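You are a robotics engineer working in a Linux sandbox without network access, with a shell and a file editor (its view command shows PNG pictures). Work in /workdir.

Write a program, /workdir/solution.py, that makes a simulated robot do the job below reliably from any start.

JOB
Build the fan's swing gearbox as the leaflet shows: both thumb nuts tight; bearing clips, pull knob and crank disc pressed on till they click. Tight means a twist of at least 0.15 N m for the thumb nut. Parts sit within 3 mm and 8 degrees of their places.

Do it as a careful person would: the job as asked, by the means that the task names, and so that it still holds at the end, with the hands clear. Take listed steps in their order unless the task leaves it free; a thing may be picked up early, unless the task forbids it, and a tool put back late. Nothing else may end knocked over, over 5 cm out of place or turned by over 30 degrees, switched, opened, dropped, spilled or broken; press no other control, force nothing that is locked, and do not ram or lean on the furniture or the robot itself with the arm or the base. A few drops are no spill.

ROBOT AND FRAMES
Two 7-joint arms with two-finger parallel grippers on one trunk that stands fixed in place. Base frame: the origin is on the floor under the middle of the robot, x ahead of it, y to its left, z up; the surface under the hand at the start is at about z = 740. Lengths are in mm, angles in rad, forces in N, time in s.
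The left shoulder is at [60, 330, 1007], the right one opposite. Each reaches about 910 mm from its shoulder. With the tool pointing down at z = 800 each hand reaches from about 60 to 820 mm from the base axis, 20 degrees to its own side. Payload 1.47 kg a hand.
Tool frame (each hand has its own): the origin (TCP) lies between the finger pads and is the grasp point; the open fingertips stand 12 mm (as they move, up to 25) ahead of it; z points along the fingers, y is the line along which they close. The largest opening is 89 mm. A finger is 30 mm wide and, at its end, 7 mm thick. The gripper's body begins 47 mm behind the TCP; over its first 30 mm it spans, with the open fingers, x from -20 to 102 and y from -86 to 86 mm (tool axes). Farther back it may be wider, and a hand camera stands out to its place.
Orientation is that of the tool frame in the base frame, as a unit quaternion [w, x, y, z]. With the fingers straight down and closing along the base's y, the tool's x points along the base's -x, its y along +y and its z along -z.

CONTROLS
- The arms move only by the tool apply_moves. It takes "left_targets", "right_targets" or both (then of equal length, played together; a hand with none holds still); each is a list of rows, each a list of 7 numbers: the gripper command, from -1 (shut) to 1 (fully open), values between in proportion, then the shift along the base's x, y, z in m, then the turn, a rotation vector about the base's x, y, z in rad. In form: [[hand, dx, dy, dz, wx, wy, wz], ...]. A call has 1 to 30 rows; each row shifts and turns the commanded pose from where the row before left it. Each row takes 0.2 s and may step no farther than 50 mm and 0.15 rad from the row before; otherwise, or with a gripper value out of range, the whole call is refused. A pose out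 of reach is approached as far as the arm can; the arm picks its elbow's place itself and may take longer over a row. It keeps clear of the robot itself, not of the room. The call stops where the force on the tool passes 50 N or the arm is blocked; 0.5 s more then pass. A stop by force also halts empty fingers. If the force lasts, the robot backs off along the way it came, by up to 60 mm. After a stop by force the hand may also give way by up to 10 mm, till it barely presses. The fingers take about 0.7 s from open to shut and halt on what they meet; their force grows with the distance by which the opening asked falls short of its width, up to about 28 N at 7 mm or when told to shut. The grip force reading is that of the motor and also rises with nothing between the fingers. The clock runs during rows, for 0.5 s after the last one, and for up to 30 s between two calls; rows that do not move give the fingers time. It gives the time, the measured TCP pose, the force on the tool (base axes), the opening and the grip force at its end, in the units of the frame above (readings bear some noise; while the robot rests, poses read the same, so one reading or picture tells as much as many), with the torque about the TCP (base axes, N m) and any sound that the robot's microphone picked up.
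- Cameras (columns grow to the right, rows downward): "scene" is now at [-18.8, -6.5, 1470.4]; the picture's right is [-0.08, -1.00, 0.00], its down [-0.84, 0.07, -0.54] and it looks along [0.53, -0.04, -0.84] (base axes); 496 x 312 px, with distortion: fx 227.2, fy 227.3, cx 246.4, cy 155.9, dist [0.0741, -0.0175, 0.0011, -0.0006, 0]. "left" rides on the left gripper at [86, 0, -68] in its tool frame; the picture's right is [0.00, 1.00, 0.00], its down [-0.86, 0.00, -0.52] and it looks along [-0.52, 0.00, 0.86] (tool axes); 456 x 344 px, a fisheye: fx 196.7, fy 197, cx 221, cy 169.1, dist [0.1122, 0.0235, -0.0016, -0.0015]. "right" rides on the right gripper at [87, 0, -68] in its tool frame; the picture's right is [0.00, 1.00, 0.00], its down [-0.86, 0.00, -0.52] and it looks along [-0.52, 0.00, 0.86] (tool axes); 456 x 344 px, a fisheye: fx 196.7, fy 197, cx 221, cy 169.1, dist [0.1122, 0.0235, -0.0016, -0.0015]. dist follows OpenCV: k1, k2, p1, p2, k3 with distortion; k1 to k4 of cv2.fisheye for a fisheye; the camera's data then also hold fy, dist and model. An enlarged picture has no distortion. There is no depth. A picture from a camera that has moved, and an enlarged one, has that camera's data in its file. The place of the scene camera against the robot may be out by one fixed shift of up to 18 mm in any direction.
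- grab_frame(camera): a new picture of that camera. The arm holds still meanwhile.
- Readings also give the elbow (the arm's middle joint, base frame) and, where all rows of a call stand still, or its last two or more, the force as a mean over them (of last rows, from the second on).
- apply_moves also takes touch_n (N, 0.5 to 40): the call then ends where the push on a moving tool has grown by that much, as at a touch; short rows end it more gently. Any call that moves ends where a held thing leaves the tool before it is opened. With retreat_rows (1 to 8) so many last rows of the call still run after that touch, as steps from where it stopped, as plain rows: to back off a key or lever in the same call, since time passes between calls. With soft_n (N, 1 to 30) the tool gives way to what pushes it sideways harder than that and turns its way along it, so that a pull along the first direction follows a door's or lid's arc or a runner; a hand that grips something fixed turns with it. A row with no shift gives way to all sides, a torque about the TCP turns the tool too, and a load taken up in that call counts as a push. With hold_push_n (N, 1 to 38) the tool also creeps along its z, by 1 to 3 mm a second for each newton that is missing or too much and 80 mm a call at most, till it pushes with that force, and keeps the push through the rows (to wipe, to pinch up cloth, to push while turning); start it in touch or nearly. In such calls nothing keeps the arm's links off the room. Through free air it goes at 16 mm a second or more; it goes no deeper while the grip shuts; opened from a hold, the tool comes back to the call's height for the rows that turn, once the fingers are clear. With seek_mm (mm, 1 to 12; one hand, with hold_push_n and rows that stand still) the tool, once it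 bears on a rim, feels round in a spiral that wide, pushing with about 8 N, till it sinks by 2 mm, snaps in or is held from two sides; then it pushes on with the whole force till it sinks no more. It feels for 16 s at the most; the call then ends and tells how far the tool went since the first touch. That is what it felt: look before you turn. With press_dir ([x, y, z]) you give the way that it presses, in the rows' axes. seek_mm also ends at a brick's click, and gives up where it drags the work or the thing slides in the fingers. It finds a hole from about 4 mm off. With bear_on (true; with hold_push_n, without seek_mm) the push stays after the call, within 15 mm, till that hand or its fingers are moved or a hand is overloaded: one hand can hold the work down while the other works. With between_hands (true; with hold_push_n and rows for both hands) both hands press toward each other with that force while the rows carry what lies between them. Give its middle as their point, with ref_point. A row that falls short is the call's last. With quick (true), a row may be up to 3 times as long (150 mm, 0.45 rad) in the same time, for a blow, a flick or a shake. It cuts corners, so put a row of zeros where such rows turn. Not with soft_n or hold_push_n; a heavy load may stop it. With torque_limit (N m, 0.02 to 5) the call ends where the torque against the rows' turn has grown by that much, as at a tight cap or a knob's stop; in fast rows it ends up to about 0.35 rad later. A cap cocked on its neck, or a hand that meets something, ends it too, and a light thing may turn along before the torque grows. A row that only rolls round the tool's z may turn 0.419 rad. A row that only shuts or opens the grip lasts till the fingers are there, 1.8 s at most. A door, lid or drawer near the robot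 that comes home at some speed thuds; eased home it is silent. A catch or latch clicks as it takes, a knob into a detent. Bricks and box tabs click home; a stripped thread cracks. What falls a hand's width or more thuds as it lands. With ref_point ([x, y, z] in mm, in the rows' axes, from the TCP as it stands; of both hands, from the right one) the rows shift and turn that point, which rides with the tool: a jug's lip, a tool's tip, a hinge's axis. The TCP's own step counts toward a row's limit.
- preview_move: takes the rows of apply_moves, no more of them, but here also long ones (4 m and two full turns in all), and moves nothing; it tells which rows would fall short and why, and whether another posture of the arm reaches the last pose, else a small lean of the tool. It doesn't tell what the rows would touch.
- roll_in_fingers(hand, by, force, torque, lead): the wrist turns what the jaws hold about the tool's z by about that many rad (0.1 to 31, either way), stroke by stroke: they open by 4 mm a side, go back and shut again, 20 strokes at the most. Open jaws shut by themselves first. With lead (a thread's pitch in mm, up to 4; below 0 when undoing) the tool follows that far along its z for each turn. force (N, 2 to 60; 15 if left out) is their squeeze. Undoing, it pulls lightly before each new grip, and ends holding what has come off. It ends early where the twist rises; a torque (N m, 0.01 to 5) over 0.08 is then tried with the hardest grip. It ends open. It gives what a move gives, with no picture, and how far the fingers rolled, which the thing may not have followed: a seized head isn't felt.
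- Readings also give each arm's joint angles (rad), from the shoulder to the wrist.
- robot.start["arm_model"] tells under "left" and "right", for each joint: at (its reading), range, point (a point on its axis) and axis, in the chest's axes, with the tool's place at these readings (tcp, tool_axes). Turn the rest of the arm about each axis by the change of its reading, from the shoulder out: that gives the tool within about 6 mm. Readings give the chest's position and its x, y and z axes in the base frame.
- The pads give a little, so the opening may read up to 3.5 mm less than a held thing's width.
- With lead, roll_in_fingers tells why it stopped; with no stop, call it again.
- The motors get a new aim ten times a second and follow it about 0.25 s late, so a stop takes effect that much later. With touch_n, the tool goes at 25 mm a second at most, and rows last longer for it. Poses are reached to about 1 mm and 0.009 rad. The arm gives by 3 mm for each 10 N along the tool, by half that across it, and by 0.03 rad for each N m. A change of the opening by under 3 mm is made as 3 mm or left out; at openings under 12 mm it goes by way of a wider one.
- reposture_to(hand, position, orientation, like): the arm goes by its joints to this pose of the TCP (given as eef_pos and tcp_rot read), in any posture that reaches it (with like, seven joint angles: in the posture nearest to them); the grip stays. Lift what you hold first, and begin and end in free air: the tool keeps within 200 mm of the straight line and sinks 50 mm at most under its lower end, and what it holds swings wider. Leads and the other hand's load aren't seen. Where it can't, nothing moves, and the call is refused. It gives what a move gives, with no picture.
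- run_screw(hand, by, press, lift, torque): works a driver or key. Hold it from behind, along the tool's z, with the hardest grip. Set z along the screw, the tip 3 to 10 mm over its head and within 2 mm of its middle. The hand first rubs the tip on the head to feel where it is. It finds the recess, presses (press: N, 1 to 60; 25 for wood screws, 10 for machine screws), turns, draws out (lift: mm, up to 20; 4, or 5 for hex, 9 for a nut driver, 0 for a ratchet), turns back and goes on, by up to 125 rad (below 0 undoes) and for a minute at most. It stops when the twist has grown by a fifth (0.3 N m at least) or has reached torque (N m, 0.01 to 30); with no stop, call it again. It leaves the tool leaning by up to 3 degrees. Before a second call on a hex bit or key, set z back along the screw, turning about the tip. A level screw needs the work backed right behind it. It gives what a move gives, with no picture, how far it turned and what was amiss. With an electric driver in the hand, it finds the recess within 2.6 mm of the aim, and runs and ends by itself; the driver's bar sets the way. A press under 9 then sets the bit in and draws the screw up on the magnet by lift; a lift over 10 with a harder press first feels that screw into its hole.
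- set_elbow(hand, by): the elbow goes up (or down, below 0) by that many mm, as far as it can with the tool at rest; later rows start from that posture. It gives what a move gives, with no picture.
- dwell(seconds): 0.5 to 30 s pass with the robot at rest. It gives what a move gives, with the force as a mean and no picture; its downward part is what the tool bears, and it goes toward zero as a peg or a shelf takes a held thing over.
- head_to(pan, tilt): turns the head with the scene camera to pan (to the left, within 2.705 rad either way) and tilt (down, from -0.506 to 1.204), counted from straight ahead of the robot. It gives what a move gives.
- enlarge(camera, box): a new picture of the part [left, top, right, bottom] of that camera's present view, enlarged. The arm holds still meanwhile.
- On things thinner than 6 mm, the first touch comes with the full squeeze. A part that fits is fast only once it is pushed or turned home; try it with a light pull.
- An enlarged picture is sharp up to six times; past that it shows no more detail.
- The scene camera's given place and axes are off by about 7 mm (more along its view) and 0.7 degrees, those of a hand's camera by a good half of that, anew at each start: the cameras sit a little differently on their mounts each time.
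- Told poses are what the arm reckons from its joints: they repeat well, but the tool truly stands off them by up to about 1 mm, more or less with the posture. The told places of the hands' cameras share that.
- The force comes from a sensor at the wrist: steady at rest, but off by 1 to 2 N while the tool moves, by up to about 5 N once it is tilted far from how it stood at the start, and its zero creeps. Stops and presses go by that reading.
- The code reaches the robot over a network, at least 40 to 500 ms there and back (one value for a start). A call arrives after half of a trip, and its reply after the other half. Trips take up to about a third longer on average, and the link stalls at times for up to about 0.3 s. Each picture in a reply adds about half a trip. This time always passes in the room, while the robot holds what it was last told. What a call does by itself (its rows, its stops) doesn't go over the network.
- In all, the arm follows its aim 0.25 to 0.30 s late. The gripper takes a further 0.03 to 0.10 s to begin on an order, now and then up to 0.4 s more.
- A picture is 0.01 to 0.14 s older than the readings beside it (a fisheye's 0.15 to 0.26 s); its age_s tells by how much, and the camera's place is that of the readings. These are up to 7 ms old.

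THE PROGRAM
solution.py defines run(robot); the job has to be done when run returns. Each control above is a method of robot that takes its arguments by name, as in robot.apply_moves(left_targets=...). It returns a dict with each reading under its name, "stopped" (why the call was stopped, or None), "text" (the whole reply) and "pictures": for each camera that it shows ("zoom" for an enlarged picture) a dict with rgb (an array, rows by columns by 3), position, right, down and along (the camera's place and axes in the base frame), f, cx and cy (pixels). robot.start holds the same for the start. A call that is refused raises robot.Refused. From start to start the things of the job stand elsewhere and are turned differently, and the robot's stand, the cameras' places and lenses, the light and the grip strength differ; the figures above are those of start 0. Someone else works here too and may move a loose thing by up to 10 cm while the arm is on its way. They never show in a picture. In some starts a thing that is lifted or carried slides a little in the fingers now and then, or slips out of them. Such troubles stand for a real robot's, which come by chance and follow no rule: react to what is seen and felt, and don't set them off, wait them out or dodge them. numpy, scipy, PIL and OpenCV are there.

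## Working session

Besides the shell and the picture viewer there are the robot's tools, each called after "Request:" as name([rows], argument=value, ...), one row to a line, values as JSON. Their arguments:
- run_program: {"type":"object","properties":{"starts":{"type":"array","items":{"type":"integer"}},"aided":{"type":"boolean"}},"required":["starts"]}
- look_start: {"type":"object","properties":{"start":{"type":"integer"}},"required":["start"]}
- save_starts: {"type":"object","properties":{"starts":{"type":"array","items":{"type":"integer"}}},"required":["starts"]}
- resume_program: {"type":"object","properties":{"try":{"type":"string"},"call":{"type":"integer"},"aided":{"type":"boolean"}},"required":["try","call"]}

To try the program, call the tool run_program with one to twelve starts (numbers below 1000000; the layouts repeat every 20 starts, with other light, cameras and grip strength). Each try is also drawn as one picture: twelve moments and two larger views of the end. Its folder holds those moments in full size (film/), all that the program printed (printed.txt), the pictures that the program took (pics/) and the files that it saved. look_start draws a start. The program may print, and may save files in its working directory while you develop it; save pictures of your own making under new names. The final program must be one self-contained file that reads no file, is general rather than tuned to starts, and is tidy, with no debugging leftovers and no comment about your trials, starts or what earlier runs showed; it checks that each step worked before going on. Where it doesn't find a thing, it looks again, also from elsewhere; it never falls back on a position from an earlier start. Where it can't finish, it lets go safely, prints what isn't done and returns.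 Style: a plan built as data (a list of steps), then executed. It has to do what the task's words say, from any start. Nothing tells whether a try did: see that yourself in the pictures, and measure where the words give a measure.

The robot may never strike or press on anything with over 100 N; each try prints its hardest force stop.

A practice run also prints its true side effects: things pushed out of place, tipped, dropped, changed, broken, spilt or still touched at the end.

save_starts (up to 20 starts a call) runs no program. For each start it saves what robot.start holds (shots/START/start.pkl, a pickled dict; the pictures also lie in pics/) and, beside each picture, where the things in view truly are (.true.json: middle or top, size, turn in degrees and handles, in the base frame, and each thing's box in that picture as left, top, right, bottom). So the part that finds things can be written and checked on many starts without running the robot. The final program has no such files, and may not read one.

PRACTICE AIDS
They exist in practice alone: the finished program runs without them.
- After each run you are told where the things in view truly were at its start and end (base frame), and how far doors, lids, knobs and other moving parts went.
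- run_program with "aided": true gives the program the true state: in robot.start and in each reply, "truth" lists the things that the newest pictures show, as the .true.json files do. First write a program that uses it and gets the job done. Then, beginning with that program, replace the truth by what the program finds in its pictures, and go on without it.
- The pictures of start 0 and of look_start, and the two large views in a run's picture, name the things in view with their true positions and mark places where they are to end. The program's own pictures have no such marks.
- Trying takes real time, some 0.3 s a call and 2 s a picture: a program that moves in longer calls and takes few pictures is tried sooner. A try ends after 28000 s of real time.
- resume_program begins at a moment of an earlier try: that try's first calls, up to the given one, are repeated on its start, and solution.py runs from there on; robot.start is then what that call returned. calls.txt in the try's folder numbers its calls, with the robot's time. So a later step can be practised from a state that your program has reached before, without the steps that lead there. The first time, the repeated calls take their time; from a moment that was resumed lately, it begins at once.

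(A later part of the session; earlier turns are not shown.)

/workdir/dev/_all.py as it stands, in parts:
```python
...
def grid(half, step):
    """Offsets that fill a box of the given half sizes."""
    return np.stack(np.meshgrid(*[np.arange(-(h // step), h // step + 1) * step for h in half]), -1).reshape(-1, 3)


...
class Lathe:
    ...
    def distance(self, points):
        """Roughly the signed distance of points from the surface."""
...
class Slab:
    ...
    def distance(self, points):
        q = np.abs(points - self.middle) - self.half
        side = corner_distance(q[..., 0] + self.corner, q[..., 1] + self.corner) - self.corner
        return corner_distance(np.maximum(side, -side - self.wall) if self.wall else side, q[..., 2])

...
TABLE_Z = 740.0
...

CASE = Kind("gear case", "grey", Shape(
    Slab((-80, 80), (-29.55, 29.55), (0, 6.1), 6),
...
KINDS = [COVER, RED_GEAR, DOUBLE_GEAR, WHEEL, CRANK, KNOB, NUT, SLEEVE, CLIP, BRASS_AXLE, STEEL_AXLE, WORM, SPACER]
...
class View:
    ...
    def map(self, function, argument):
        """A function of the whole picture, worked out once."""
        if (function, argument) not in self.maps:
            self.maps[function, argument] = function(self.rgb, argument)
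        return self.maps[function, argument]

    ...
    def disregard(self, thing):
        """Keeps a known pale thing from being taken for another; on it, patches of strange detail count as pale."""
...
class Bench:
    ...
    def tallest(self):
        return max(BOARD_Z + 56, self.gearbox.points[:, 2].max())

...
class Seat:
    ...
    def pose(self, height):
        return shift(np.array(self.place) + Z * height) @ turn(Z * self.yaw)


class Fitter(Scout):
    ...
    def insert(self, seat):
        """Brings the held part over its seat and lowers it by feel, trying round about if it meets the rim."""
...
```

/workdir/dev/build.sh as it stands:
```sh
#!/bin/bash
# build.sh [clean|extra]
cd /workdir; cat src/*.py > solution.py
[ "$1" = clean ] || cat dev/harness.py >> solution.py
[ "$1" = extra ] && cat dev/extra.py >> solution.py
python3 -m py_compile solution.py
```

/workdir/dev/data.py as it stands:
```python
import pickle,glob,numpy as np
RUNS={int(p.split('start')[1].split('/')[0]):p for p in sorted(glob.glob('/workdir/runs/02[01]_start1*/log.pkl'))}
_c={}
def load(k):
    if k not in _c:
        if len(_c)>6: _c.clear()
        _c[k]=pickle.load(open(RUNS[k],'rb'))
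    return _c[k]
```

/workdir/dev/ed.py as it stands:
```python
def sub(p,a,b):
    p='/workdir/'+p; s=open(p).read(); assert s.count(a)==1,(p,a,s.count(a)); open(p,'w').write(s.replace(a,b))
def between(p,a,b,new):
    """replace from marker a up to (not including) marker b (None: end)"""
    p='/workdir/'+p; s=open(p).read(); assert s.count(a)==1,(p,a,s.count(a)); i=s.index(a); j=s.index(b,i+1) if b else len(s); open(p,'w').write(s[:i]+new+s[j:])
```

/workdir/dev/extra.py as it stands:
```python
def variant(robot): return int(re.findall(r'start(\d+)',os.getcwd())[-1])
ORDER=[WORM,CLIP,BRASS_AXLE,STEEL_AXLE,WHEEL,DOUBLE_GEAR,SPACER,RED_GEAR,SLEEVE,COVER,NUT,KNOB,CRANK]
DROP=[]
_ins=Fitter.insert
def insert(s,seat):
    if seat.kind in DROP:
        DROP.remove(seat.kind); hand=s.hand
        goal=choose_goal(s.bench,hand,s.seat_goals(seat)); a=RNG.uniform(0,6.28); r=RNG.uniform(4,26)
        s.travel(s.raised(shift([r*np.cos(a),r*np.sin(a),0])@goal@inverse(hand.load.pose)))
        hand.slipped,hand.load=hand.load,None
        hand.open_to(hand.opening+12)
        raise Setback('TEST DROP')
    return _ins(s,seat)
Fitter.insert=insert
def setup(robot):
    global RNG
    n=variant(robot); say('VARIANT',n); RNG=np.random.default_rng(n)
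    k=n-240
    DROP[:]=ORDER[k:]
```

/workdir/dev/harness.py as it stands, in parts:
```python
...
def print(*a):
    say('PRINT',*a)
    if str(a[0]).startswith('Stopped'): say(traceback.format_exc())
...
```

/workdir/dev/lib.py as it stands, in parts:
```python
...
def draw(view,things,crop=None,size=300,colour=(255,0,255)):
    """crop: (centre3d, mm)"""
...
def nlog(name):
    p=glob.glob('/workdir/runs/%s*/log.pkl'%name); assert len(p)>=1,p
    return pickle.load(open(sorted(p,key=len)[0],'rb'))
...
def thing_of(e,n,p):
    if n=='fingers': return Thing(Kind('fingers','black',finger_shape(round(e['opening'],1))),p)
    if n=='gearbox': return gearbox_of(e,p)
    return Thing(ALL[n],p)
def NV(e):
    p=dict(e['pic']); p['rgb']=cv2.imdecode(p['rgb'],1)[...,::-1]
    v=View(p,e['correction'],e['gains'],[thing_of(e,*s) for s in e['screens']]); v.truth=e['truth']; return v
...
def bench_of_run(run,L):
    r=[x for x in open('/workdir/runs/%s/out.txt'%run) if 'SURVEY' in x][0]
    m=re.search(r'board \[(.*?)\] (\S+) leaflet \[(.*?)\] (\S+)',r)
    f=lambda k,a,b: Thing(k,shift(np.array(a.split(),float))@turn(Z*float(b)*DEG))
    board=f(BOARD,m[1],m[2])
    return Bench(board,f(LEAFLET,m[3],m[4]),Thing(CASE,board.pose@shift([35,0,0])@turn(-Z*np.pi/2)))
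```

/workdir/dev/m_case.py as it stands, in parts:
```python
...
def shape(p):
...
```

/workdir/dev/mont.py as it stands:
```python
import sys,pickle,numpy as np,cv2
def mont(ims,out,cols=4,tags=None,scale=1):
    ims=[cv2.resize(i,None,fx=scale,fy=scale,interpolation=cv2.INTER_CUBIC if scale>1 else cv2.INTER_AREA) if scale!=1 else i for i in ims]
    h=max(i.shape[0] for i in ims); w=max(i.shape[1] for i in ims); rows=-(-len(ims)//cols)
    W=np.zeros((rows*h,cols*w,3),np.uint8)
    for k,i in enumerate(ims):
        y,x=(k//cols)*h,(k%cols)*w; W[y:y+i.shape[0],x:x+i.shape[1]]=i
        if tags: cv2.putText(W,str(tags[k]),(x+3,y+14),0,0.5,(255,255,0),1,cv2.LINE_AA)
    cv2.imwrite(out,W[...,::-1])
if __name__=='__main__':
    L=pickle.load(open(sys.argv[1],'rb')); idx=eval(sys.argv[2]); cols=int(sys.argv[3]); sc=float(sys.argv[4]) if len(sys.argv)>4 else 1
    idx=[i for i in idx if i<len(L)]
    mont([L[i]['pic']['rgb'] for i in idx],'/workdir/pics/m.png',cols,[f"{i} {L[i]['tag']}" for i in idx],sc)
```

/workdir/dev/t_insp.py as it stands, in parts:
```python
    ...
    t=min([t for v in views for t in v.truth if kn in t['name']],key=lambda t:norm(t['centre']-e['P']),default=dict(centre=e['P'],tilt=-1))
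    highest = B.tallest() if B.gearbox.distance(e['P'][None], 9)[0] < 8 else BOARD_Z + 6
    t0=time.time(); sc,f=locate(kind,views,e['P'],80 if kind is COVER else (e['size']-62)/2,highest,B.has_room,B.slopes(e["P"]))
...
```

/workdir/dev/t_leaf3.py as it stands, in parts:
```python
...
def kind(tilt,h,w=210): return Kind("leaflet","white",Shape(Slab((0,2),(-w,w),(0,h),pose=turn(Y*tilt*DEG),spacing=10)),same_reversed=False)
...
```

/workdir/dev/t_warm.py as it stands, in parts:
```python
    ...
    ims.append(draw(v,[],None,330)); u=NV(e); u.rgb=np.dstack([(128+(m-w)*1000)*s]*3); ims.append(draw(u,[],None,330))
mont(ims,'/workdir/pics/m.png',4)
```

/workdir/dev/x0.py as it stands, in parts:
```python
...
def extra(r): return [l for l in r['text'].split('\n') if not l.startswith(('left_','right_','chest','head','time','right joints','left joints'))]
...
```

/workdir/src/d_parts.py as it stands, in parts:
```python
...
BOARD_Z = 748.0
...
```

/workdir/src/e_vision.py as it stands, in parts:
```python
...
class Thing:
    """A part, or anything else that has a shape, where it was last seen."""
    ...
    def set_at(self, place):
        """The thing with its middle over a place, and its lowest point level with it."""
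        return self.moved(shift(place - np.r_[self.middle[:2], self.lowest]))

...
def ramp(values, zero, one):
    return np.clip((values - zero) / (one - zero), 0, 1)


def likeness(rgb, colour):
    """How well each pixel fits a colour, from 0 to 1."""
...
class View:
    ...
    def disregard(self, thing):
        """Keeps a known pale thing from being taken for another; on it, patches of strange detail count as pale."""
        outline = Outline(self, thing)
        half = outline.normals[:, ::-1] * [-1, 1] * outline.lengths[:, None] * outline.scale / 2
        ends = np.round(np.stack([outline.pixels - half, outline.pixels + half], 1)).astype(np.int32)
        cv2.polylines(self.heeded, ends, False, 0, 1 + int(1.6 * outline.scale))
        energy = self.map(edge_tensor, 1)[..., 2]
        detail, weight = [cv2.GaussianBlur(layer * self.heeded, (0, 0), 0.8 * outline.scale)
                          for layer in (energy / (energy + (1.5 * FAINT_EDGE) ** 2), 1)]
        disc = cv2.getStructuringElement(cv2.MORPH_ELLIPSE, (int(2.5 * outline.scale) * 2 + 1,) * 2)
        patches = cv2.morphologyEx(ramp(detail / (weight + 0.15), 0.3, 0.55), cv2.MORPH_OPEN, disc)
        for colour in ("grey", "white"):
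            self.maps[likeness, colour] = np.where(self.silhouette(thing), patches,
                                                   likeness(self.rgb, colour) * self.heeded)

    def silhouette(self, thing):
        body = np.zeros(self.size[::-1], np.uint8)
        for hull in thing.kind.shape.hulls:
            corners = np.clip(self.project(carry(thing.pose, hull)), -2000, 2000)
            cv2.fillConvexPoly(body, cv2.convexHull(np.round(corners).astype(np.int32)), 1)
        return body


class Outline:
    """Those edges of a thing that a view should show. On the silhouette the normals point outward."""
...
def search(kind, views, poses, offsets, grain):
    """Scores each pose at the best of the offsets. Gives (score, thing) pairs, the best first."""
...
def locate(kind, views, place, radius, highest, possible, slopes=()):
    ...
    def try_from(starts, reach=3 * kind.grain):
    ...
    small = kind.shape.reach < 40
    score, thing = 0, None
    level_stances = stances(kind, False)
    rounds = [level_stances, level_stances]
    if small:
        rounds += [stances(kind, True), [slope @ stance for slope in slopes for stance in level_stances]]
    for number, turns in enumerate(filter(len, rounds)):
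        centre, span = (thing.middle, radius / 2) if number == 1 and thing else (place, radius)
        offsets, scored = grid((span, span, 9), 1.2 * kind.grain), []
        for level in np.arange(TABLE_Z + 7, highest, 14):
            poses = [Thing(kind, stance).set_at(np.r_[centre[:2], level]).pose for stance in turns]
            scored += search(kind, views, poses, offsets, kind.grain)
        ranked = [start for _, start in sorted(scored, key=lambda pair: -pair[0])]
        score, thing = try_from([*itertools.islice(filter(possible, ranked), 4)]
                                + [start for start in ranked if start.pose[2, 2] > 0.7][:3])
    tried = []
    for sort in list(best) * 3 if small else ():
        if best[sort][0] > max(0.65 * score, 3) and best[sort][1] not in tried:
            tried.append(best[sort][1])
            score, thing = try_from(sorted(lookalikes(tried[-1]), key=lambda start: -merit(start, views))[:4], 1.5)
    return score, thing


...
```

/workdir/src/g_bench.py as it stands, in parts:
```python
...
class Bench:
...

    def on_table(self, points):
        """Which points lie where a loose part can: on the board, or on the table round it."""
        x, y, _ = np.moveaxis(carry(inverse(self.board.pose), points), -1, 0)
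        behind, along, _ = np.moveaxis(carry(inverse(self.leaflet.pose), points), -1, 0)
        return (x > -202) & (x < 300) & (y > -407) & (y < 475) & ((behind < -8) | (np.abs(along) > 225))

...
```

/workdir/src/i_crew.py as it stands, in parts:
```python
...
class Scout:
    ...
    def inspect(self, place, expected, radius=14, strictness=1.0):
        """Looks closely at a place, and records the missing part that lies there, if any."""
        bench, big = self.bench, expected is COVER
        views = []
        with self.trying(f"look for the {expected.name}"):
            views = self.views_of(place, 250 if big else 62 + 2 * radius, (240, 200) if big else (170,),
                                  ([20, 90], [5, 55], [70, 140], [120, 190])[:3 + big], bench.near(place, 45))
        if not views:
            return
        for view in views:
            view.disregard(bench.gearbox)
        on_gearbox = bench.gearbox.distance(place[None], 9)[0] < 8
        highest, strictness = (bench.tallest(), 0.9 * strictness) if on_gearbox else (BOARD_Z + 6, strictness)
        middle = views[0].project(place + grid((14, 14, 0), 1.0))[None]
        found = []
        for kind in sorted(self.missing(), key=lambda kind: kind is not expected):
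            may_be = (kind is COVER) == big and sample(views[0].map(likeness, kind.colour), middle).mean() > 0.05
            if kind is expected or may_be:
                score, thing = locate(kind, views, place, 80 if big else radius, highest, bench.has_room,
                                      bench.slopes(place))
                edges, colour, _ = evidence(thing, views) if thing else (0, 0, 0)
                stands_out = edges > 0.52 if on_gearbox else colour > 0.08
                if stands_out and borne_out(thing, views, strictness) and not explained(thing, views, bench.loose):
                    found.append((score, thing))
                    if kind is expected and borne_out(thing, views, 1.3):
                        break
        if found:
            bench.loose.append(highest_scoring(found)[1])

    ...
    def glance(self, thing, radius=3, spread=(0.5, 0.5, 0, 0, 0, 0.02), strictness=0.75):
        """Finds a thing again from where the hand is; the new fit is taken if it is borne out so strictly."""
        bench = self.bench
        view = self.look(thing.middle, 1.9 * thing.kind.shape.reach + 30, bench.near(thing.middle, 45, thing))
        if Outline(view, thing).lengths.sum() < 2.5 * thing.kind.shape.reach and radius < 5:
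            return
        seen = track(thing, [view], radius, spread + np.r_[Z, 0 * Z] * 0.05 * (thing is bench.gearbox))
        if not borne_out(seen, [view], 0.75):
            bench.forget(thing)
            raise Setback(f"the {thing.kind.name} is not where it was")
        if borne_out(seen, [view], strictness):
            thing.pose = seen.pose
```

```bash
cd /workdir && python3 - <<'E'
exec(open('/workdir/dev/ed.py').read())
sub('src/e_vision.py','''        """Keeps a known pale thing from being taken for another; on it, patches of strange detail count as pale."""
        outline = Outline(self, thing)
''','''        """Keeps a known pale thing from being taken for another; on it, only patches that stand out count as pale."""
        outline, body = Outline(self, thing), self.silhouette(thing) > 0
        if not body.any():
            return
''')
sub('src/e_vision.py','''        disc = cv2.getStructuringElement(cv2.MORPH_ELLIPSE, (int(2.5 * outline.scale) * 2 + 1,) * 2)
        patches = cv2.morphologyEx(ramp(detail / (weight + 0.15), 0.3, 0.55), cv2.MORPH_OPEN, disc)
        for colour in ("grey", "white"):
            self.maps[likeness, colour] = np.where(self.silhouette(thing), patches,
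                                                   likeness(self.rgb, colour) * self.heeded)
''','''        busy = ramp(detail / (weight + 0.15), 0.3, 0.55)
        warmth = np.log(cv2.GaussianBlur(self.rgb, (0, 0), 0.5 * outline.scale) + 6) @ np.float32([1, 0, -1])
        cool = ramp(np.median(warmth[body]) - warmth, 0.03, 0.07) * likeness(self.rgb, "white")
        disc = cv2.getStructuringElement(cv2.MORPH_ELLIPSE, (int(2.5 * outline.scale) * 2 + 1,) * 2)
        for colour, patches in (("grey", busy), ("white", np.maximum(busy, cool))):
            self.maps[likeness, colour] = np.where(body, cv2.morphologyEx(patches, cv2.MORPH_OPEN, disc),
                                                   likeness(self.rgb, colour) * self.heeded)
''')
E
grep -n "KNOB =\|WHEEL =\|COVER =\|CRANK =\|SPACER =\|SLEEVE =\|NUT =" -A3 src/d_parts.py | head -60
cd dev && timeout 560 python3 t_insp.py 037s245:326:knob 037s250:237:knob 037s246:379:knob 037s246:343:knob 040s303:190:knob 036s227:219:knob 036s227:255:knob 036s227:257:knob "046s319:368:steel worm" 037s242:161:wheel 037s241:154:long
```

```text
119:WHEEL = Kind("white worm wheel", "white", gear((8, 15.6), (17, 7.2)),
120-             [Grip(31.2, (0, 8))], (Z, X, -Z), Z, least_clarity=0.72)
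121-DOUBLE_GEAR = Kind("yellow double gear", "yellow", gear((8.8, 6.5), (15.8, 16.6), (23.8, 7.2)),
122-                   [Grip(33.2, (8.8, 15.8))], (Z, X, -Z), Z)
123:SPACER = Kind("gear spacer", "black", Shape(Lathe(stepped((16.8, 6.5)), bore(16.8))),
124-              [Grip(13, (6, 16.8)), endwise(16.8, 4.5)], (Z, X), Z, same_inverted=True, least_clarity=0.95)
125-RED_GEAR = Kind("large red gear", "red", gear((8, 19.5)), [Grip(39.2, (0, 8))], (Z, X), Z, same_inverted=True)
126:SLEEVE = Kind("clutch sleeve", "green", Shape(Lathe(stepped((9, 8)), bore(9))),
127-              [Grip(16, (0, 9)), endwise(9, 5.5)], (Z, X), Z, same_inverted=True)
128:COVER = Kind("gear cover", "white", Shape(
129-    Slab((-80, 80), (-29.5, 29.5), (22.7, 26.7), 6),
130-    Slab((-61, 61), (-29.5, 29.5), (0, 24), 6, wall=3),
131-    *[Lathe([(26.69, r), (26.7, r)], pose=shift(X * x))
--
134:NUT = Kind("thumb nut", "brass", Shape(Lathe(stepped((3.8, 6.5), (12.8, 10.65)), bore(12.8))),
135-           [Grip(22, (3.8, 12.8)), endwise(12.8, 4.5)], (Z, X, -Z), Z, number=2)
136:KNOB = Kind("pull knob", "white", Shape(Lathe(
137-    [(0, 6.5), (15.3, 6.5), (15.3, 8.5), (17.4, 10.5), (26.4, 10.5), (28.9, 8)], [(0, 3.85), (0.6, 3.2), (15, 3.2)])),
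138-    [Grip(21, (17.4, 26.4)), endwise(28.9, 4.5)], (Z, X, -Z), Z)
139-CRANK_PIN = Kind("crank pin", "grey", Shape(Lathe([(9.8, 2.5), (17, 2.5), (17.8, 1.7)], pose=shift(X * 11))))
140:CRANK = Kind("crank disc", "black", Shape(Lathe(stepped((9.8, 16)), bore(9.8)), *CRANK_PIN.shape.solids),
141-             [Grip(32, (0, 9.8), 0, spin) for spin in SPINS], (Z, X, Y, -X, -Y, -Z), same_reversed=False)
142-KINDS = [COVER, RED_GEAR, DOUBLE_GEAR, WHEEL, CRANK, KNOB, NUT, SLEEVE, CLIP, BRASS_AXLE, STEEL_AXLE, WORM, SPACER]
143-
037s245:326:knob None
037s250:237:knob None
037s246:379:knob -> 4.6 [597.0, 74.0, 803.0] 0 err [-0.3  0.1  0.1] lean 0 [  0.61   0.16 299.23] ok.85 10s
037s246:343:knob None
040s303:190:knob None
036s227:219:knob None
036s227:255:knob None
036s227:257:knob None
046s319:368:steel worm -> 7.0 [624.0, -14.0, 763.0] 17 err [-0.5  0.7 -1. ] lean 13 [  0.59   0.58 293.  ] OK 5s
037s242:161:wheel -> 5.0 [526.0, -40.0, 769.0] 90 err [ 0.9 -0.5  0.8] lean 90 [  0.6    0.26 292.65] OK 7s
037s241:154:long -> 6.8 [536.0, 75.0, 777.0] 0 err [-11.1  -1.  -17.6] lean 77 [  0.79   0.35 196.07] OK 12s
```

```bash
cd /workdir/dev && cat lib.py | head -70; cat > t_k.py <<'E'
import sys; sys.path.insert(0,'/workdir/dev')
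from lib import *
ims=[];lab=[]
for spec in sys.argv[1:]:
    run,i,kn=spec.split(':'); run=run.replace('s','_start'); i=int(i); L=nlog(run); B=bench_of_run(run,L)
    views=[NV(L[i-1]),NV(L[i])]; kind=[k for k in KINDS if kn in k.name][0]; e=L[i]
    g=[s for s in e['screens'] if s[0] in('gearbox','gear case')]
    if g: B.gearbox=thing_of(e,*g[0])
    for v in views: v.disregard(B.gearbox)
    t=[t for v in views for t in v.truth if kn in t['name']]
    print(spec,e['P'],e['size'],t[:1],[s[0] for s in e['screens']], B.tallest())
    for v in views:
        ims+=[draw(v,[B.gearbox],None,280), cv2.resize(np.dstack([v.map(likeness,'white')*255]*3).astype(np.uint8),(280,280))]; lab+=[spec,'']
mont(ims,'/workdir/pics/m.png',4,lab)
E
python3 t_k.py 037s245:326:knob 037s250:237:knob 037s246:379:knob 037s246:343:knob
```

```text
import glob,sys,time,pickle
exec(compile(''.join(open(f).read() for f in sorted(glob.glob('/workdir/src/*.py'))),'/workdir/dev/_all.py','exec'))
open('/workdir/dev/_all.py','w').write(''.join(open(f).read() for f in sorted(glob.glob('/workdir/src/*.py'))))
from data import *
from mont import mont
np.set_printoptions(precision=2,suppress=True,linewidth=200)
cv2.setNumThreads(1)
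BY={k.name:k for k in KINDS}
def draw(view,things,crop=None,size=300,colour=(255,0,255)):
    """crop: (centre3d, mm)"""
    if crop is not None:
        c=view.project(np.array(crop[0],float)); h=crop[1]/2*view.scale(np.array(crop[0],float))
    else: c=view.size/2; h=view.size.max()/2
    s=size/(2*h); M=np.array([[s,0,-(c[0]-h)*s],[0,s,-(c[1]-h)*s]])
    im=cv2.warpAffine(np.clip(view.rgb,0,255).astype(np.uint8),M,(size,size),flags=cv2.INTER_CUBIC)
    for t in things:
        if t is None: continue
        for p in Outline(view,t).pixels:
            q=np.round(M@np.r_[p,1]).astype(int)
            if 0<=q[0]<size and 0<=q[1]<size: im[q[1],q[0]]=colour; im[q[1],max(q[0]-1,0)]=colour
    return im
def truth_of(L):
    T=[]
    for e in [L[0]['start']]+L:
        for t in e['truth'] or []:
            if not any(u['name']==t['name'] and norm(np.subtract(u['centre'],t['centre']))<20 for u in T): T.append(t)
    return T
try:
    CAL=pickle.load(open('/workdir/dev/cal.pkl','rb')); BLUE=pickle.load(open('/workdir/dev/blue.pkl','rb'))
except Exception: pass
def VW(k,e,screens=()): return View(e['pic'],CAL[k,e['hand']],BOARD_BLUE/BLUE[k,e['hand']],screens)
def case_of(L):
    red=[t for t in truth_of(L) if 'red gear' in t['name']][0]; return np.array([red['centre'][0]+135,red['centre'][1]+145,748])
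# ---- new-format logs
ALL={**BY,**{k.name:k for k in (CASE,BOARD,FIXTURES,LEAFLET)}}
def nlog(name):
    p=glob.glob('/workdir/runs/%s*/log.pkl'%name); assert len(p)>=1,p
    return pickle.load(open(sorted(p,key=len)[0],'rb'))
def gearbox_of(e,pose):
    b=Bench(None,None,Thing(CASE,pose))
    for i,(n,p) in enumerate(e['fitted']): b.record(i,Thing(ALL[n],pose@p))
    return b.gearbox
def thing_of(e,n,p):
    if n=='fingers': return Thing(Kind('fingers','black',finger_shape(round(e['opening'],1))),p)
    if n=='gearbox': return gearbox_of(e,p)
    return Thing(ALL[n],p)
def NV(e):
    p=dict(e['pic']); p['rgb']=cv2.imdecode(p['rgb'],1)[...,::-1]
    v=View(p,e['correction'],e['gains'],[thing_of(e,*s) for s in e['screens']]); v.truth=e['truth']; return v
def ntruth(L):
    T=[]
    for e in L:
        for t in e['truth'] or []:
            if not any(u['name']==t['name'] and norm(np.subtract(u['centre'],t['centre']))<20 for u in T): T.append(t)
    return T

import re
def bench_of_run(run,L):
    r=[x for x in open('/workdir/runs/%s/out.txt'%run) if 'SURVEY' in x][0]
    m=re.search(r'board \[(.*?)\] (\S+) leaflet \[(.*?)\] (\S+)',r)
    f=lambda k,a,b: Thing(k,shift(np.array(a.split(),float))@turn(Z*float(b)*DEG))
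    board=f(BOARD,m[1],m[2])
    return Bench(board,f(LEAFLET,m[3],m[4]),Thing(CASE,board.pose@shift([35,0,0])@turn(-Z*np.pi/2)))
037s245:326:knob [435.05  14.54 839.28] 106 [{'name': 'pull knob', 'centre': [436.0, 1.0, 798.0], 'size': [21.0, 21.0, 29.0], 'yaw': -42.0, 'tilt': 77, 'foot_top_z': [783.0, 814.0]}] ['fingers', 'gearbox'] 804.0
037s250:237:knob [544.1   29.75 841.6 ] 106 [{'name': 'pull knob', 'centre': [540.0, 44.0, 798.0], 'size': [21.0, 21.0, 29.0], 'yaw': -172.0, 'tilt': 77, 'foot_top_z': [783.0, 814.0]}] ['fingers', 'gearbox'] 804.3677461538122
037s246:379:knob [587.15  67.2  768.  ] 114 [{'name': 'pull knob', 'centre': [597.0, 74.0, 803.0], 'size': [21.0, 21.0, 29.0], 'yaw': -28.0, 'tilt': 0, 'foot_top_z': [789.0, 818.0]}] ['fingers', 'gearbox'] 804.2066680336492
037s246:343:knob [596.34  74.18 843.93] 106 [{'name': 'pull knob', 'centre': [597.0, 74.0, 803.0], 'size': [21.0, 21.0, 29.0], 'yaw': -28.0, 'tilt': 0, 'foot_top_z': [789.0, 818.0]}] ['fingers', 'gearbox'] 804.2066680336492
```

View /workdir/pics/m.png

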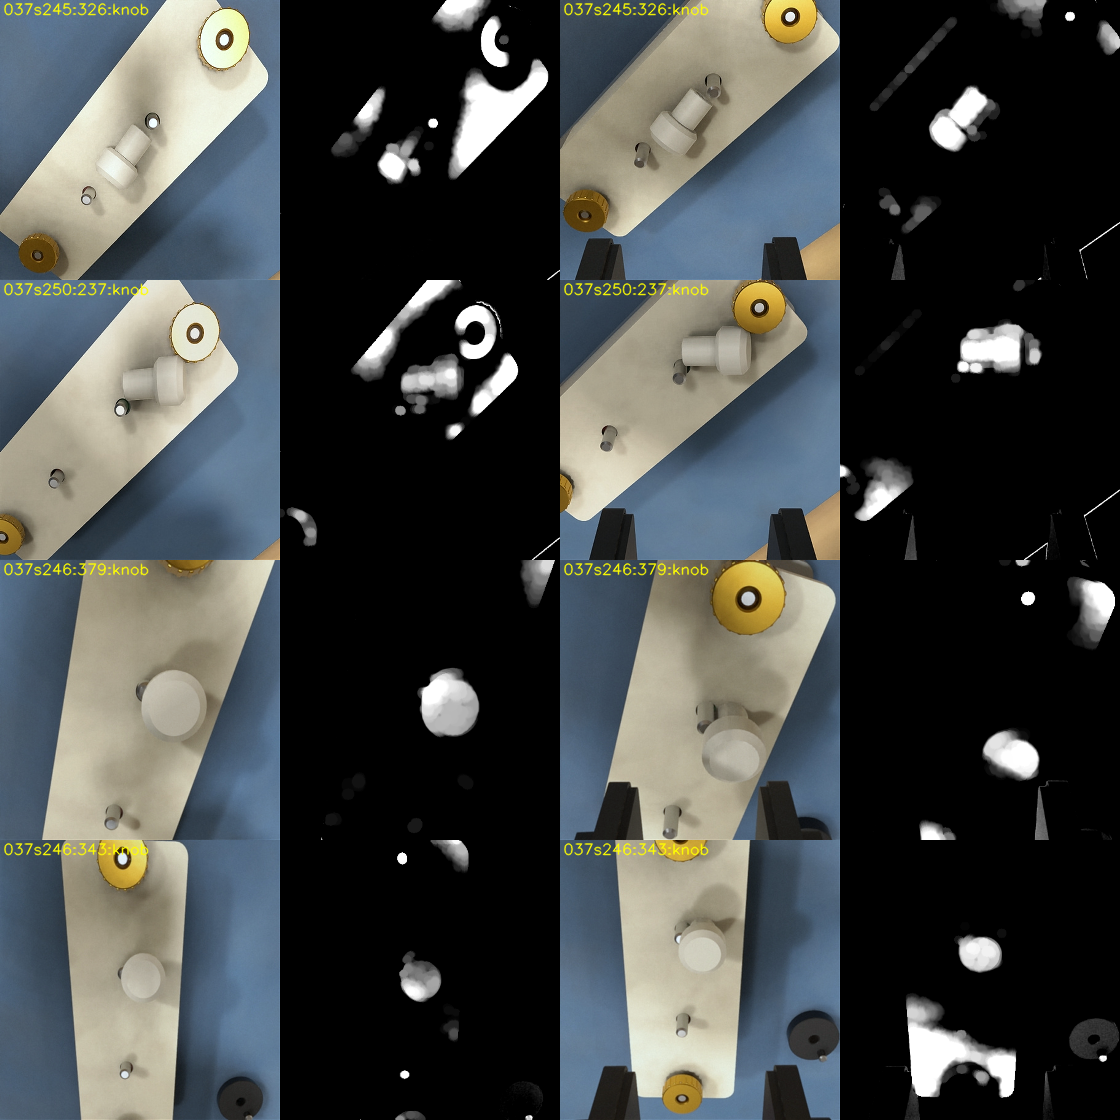

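```bash
cd /workdir && sed -n 1,118p src/d_parts.py | grep -n "CASE" -A14 | sed -n 1,40p; python3 - <<'E'
exec(open('/workdir/dev/ed.py').read())
sub('src/i_crew.py','''        on_gearbox = bench.gearbox.distance(place[None], 9)[0] < 8
''','''        on_gearbox = bench.over_gearbox(place)
''')
sub('src/g_bench.py','''    def on_table(self, points):''','''    def over_gearbox(self, place):
        return self.gearbox.distance(np.array([[*place[:2], BOARD_Z + 2]]), 9)[0] < 8

    def on_table(self, points):''')
sub('dev/t_insp.py',"B.gearbox.distance(e['P'][None], 9)[0] < 8","B.over_gearbox(e['P'])")
E
cd dev && timeout 560 python3 t_insp.py 037s245:326:knob 037s250:237:knob 037s246:379:knob 037s246:343:knob 040s303:190:knob 036s227:219:knob 036s227:255:knob 036s227:257:knob "046s319:368:steel worm" 037s242:161:wheel 037s241:154:long
```

```text
97:CASE = Kind("gear case", "grey", Shape(
98-    Slab((-80, 80), (-29.55, 29.55), (0, 6.1), 6),
99-    Slab((-61, 61), (-29.55, 29.55), (6.1, 14), 6, wall=3.15),
100-    *[Lathe([(6.1, 6.45), (36.7, 6.45), (36.7, 2.96), (52, 2.96), (53, 1.8)], pose=shift(X * x))
101-      for x in (-STUD_X, STUD_X)],
102-    *[Lathe([(6.1, 6.3), (9.67, 6.3)], [(6.1, 3.2), (9, 3.2), (9.67, 3.9)], pose=shift(X * x))
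103-      for x in (CLUTCH_X, IDLER_X, CRANK_X)],
104-    *[Slab((a * 3.48, a * 5.85), (b * 15.6, b * 22.4), (6.1, 18.75), pose=shift(X * WORM_X))
105-      for a in (-1, 1) for b in (-1, 1)]), same_reversed=False, least_clarity=0.6)
106-WORM = Kind("steel worm", "grey", Shape(Lathe(
107-    mirrored([(11.5, 5), (11.5, 4.1), (14, 4.1), (14, 3), (22.9, 3), (23.5, 2.4)]),
108-    toothed=[5], pose=turn(X * 90 * DEG))),
109-    [Grip(47, (-2, 2), 2), Grip(10, (-0.5, 0.5), 8, turn(Z * 90 * DEG))], round_about=Y, least_clarity=0.54)
110-CLIP = Kind("bearing clip", "brass", Shape(
111-    Slab((-4.35, 4.35), (-9.1, 9.1), (4.5, 11.7), spacing=1.2),
037s245:326:knob -> 6.4 [436.0, 1.0, 798.0] 77 err [ 1.  -0.9 -0.3] lean 77 [  0.68   0.2  379.8 ] OK 12s
037s250:237:knob -> 4.8 [540.0, 44.0, 798.0] 77 err [0.7 0.1 0.4] lean 77 [  0.65   0.12 329.64] ok.85 11s
037s246:379:knob -> 4.6 [597.0, 74.0, 803.0] 0 err [-0.3  0.1  0.1] lean 0 [  0.61   0.16 299.23] ok.85 11s
037s246:343:knob -> 4.8 [597.0, 74.0, 803.0] 0 err [-0.3  0.1  0.3] lean 0 [  0.62   0.18 290.57] ok.85 10s
040s303:190:knob None
036s227:219:knob None
036s227:255:knob None
036s227:257:knob None
046s319:368:steel worm -> 7.0 [624.0, -14.0, 763.0] 17 err [-0.5  0.7 -1.1] lean 13 [  0.59   0.58 294.19] OK 9s
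037s242:161:wheel None
037s241:154:long -> 6.8 [536.0, 75.0, 777.0] 0 err [-11.1  -1.  -17.6] lean 77 [  0.79   0.35 196.07] OK 13s
```

View /workdir/pics/m.png

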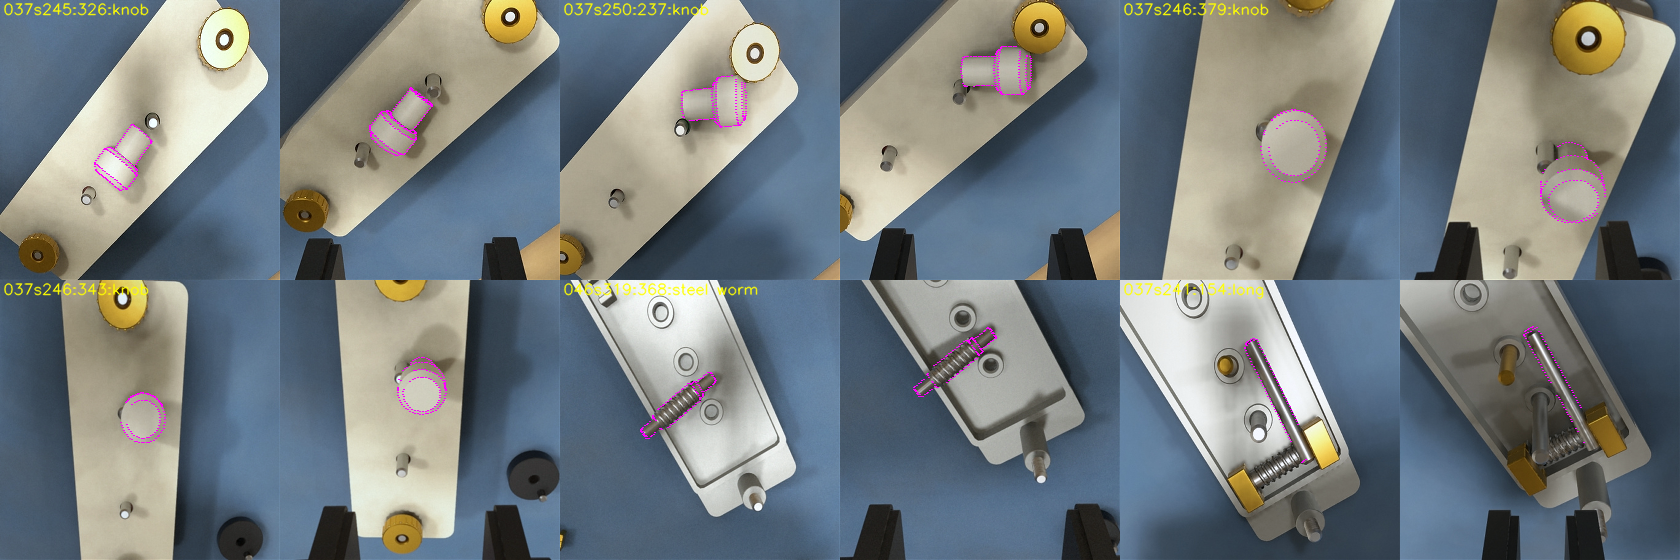

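```bash
cd /workdir/dev && python3 t_k.py 037s242:161:wheel 040s303:190:knob 036s227:219:knob 036s227:255:knob; sed -n '/def distance/,/^$/p' ../src/c_shape.py
```

```text
037s242:161:wheel [535.6  -36.15 824.59] 106 [{'name': 'white worm wheel', 'centre': [526.0, -40.0, 769.0], 'size': [31.0, 31.0, 17.0], 'yaw': 160.0, 'tilt': 90, 'foot_top_z': [750.0, 788.0]}] ['fingers', 'gearbox'] 804.0911593410699
040s303:190:knob [587.63 -18.98 768.09] 114 [{'name': 'pull knob', 'centre': [520.0, -42.0, 758.0], 'size': [21.0, 21.0, 29.0], 'yaw': -15.0, 'tilt': 90, 'foot_top_z': [746.0, 771.0]}] ['fingers', 'gearbox'] 804.0
036s227:219:knob [633.78 -21.56 795.22] 106 [{'name': 'pull knob', 'centre': [424.0, -168.0, 758.0], 'size': [21.0, 21.0, 29.0], 'yaw': -73.0, 'tilt': 90, 'foot_top_z': [746.0, 771.0]}] ['fingers', 'gearbox'] 804.7656796553026
036s227:255:knob [635.1   66.88 768.37] 114 [{'name': 'pull knob', 'centre': [424.0, -168.0, 758.0], 'size': [21.0, 21.0, 29.0], 'yaw': -73.0, 'tilt': 90, 'foot_top_z': [746.0, 771.0]}] ['fingers', 'gearbox'] 804.7656796553026
    def distance(self, points):
        """Roughly the signed distance of points from the surface."""
        radius, z = np.hypot(points[..., 0], points[..., 1]), points[..., 2]
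        nearest = np.inf
        for z0, r0, z1, r1 in self.walls:
            wall = np.interp(z, (z0, z1), (r0, r1)) if r0 != r1 else r0 - 0.5 * (r0 in self.toothed)
            nearest = np.minimum(nearest, corner_distance(radius - wall, np.maximum(z0 - z, z - z1)))
        if len(self.bore):
            nearest = np.maximum(nearest, np.interp(z, *self.bore.T, left=-9, right=-9) - radius)
        return nearest

    def distance(self, points):
        q = np.abs(points - self.middle) - self.half
        side = corner_distance(q[..., 0] + self.corner, q[..., 1] + self.corner) - self.corner
        return corner_distance(np.maximum(side, -side - self.wall) if self.wall else side, q[..., 2])

    def distance(self, points, limit):
        """The signed distance of points from the shape, counted no further than the limit."""
        nearest = np.full(points.shape[:-1], float(limit))
        for solid, (middle, half) in zip(self.solids, self.bounds):
            near = (np.abs(points - middle) < half + limit).all(-1)
            if near.any():
                nearest[near] = np.minimum(nearest[near], solid.distance(carry(inverse(solid.pose), points[near])))
        return nearest
```

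View /workdir/pics/m.png

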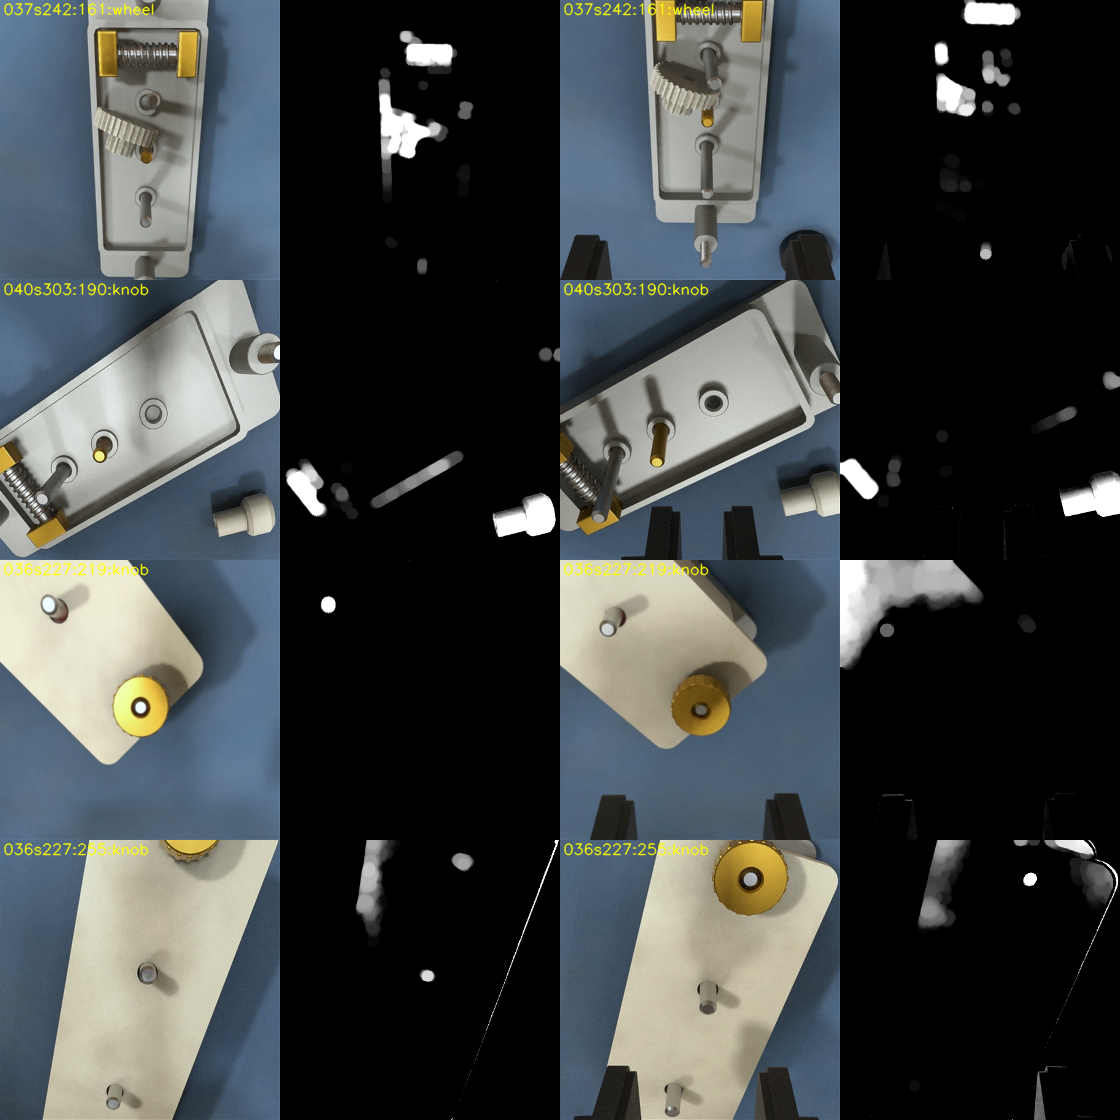

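```bash
cd /workdir && python3 - <<'E'
exec(open('/workdir/dev/ed.py').read())
sub('src/e_vision.py','''        offsets, scored = grid((span, span, 9), 1.2 * kind.grain), []
        for level in np.arange(TABLE_Z + 7, highest, 14):
            poses = [Thing(kind, stance).set_at(np.r_[centre[:2], level]).pose for stance in turns]
            scored += search(kind, views, poses, offsets, kind.grain)
        ranked = [start for _, start in sorted(scored, key=lambda pair: -pair[0])]
        score, thing = try_from([*itertools.islice(filter(possible, ranked), 4)]
                                + [start for start in ranked if start.pose[2, 2] > 0.7][:3])
''','''        offsets = grid((span, span, 9), 1.2 * kind.grain)
        for level in np.arange(TABLE_Z + 7, highest, 14):
            poses = [Thing(kind, stance).set_at(np.r_[centre[:2], level]).pose for stance in turns]
            ranked = [start for _, start in search(kind, views, poses, offsets, kind.grain)]
            score, thing = try_from([*itertools.islice(filter(possible, ranked), 4)]
                                    + [start for start in ranked if start.pose[2, 2] > 0.7][:3])
''')
E
cd dev && timeout 570 python3 t_insp.py 037s245:326:knob 037s250:237:knob 037s246:379:knob 040s303:190:knob 036s227:219:knob 036s227:255:knob 036s227:257:knob "046s319:368:steel worm" 037s242:161:wheel 037s241:154:long
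```

```text
037s245:326:knob -> 6.4 [436.0, 1.0, 798.0] 77 err [ 1.  -0.9 -0.4] lean 77 [  0.68   0.2  379.8 ] OK 16s
037s250:237:knob -> 4.8 [540.0, 44.0, 798.0] 77 err [0.7 0.1 0.4] lean 77 [  0.65   0.12 329.64] ok.85 15s
037s246:379:knob -> 4.6 [597.0, 74.0, 803.0] 0 err [-0.3  0.1  0.1] lean 0 [  0.61   0.16 299.23] ok.85 16s
040s303:190:knob None
036s227:219:knob None
036s227:255:knob None
036s227:257:knob None
046s319:368:steel worm -> 7.0 [624.0, -14.0, 763.0] 17 err [-0.5  0.7 -1. ] lean 13 [  0.59   0.58 293.  ] OK 15s
037s242:161:wheel -> 5.0 [526.0, -40.0, 769.0] 90 err [ 0.9 -0.4  0.8] lean 90 [  0.6    0.27 292.66] OK 11s
037s241:154:long -> 6.8 [536.0, 75.0, 777.0] 0 err [-11.1  -1.  -17.6] lean 77 [  0.79   0.35 196.07] OK 16s
```

```bash
cd /workdir && grep -n "least_clarity" src/*.py | head -3; python3 - <<'E'
exec(open('/workdir/dev/ed.py').read())
sub('src/i_crew.py','''        if Outline(view, thing).lengths.sum() < 2.5 * thing.kind.shape.reach and radius < 5:
''','''        if thing is not bench.gearbox and bench.over_gearbox(thing.middle):
            view.disregard(bench.gearbox)
        if Outline(view, thing).lengths.sum() < 2.5 * thing.kind.shape.reach and radius < 5:
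''')
sub('dev/extra.py','k=n-240','k=n-400')
E
awk 'length>120' src/*.py; dev/build.sh extra; cp -r src bak/src_048
```

```text
src/d_parts.py:42:    least_clarity: float = 0.78
src/d_parts.py:105:      for a in (-1, 1) for b in (-1, 1)]), same_reversed=False, least_clarity=0.6)
src/d_parts.py:109:    [Grip(47, (-2, 2), 2), Grip(10, (-0.5, 0.5), 8, turn(Z * 90 * DEG))], round_about=Y, least_clarity=0.54)
```

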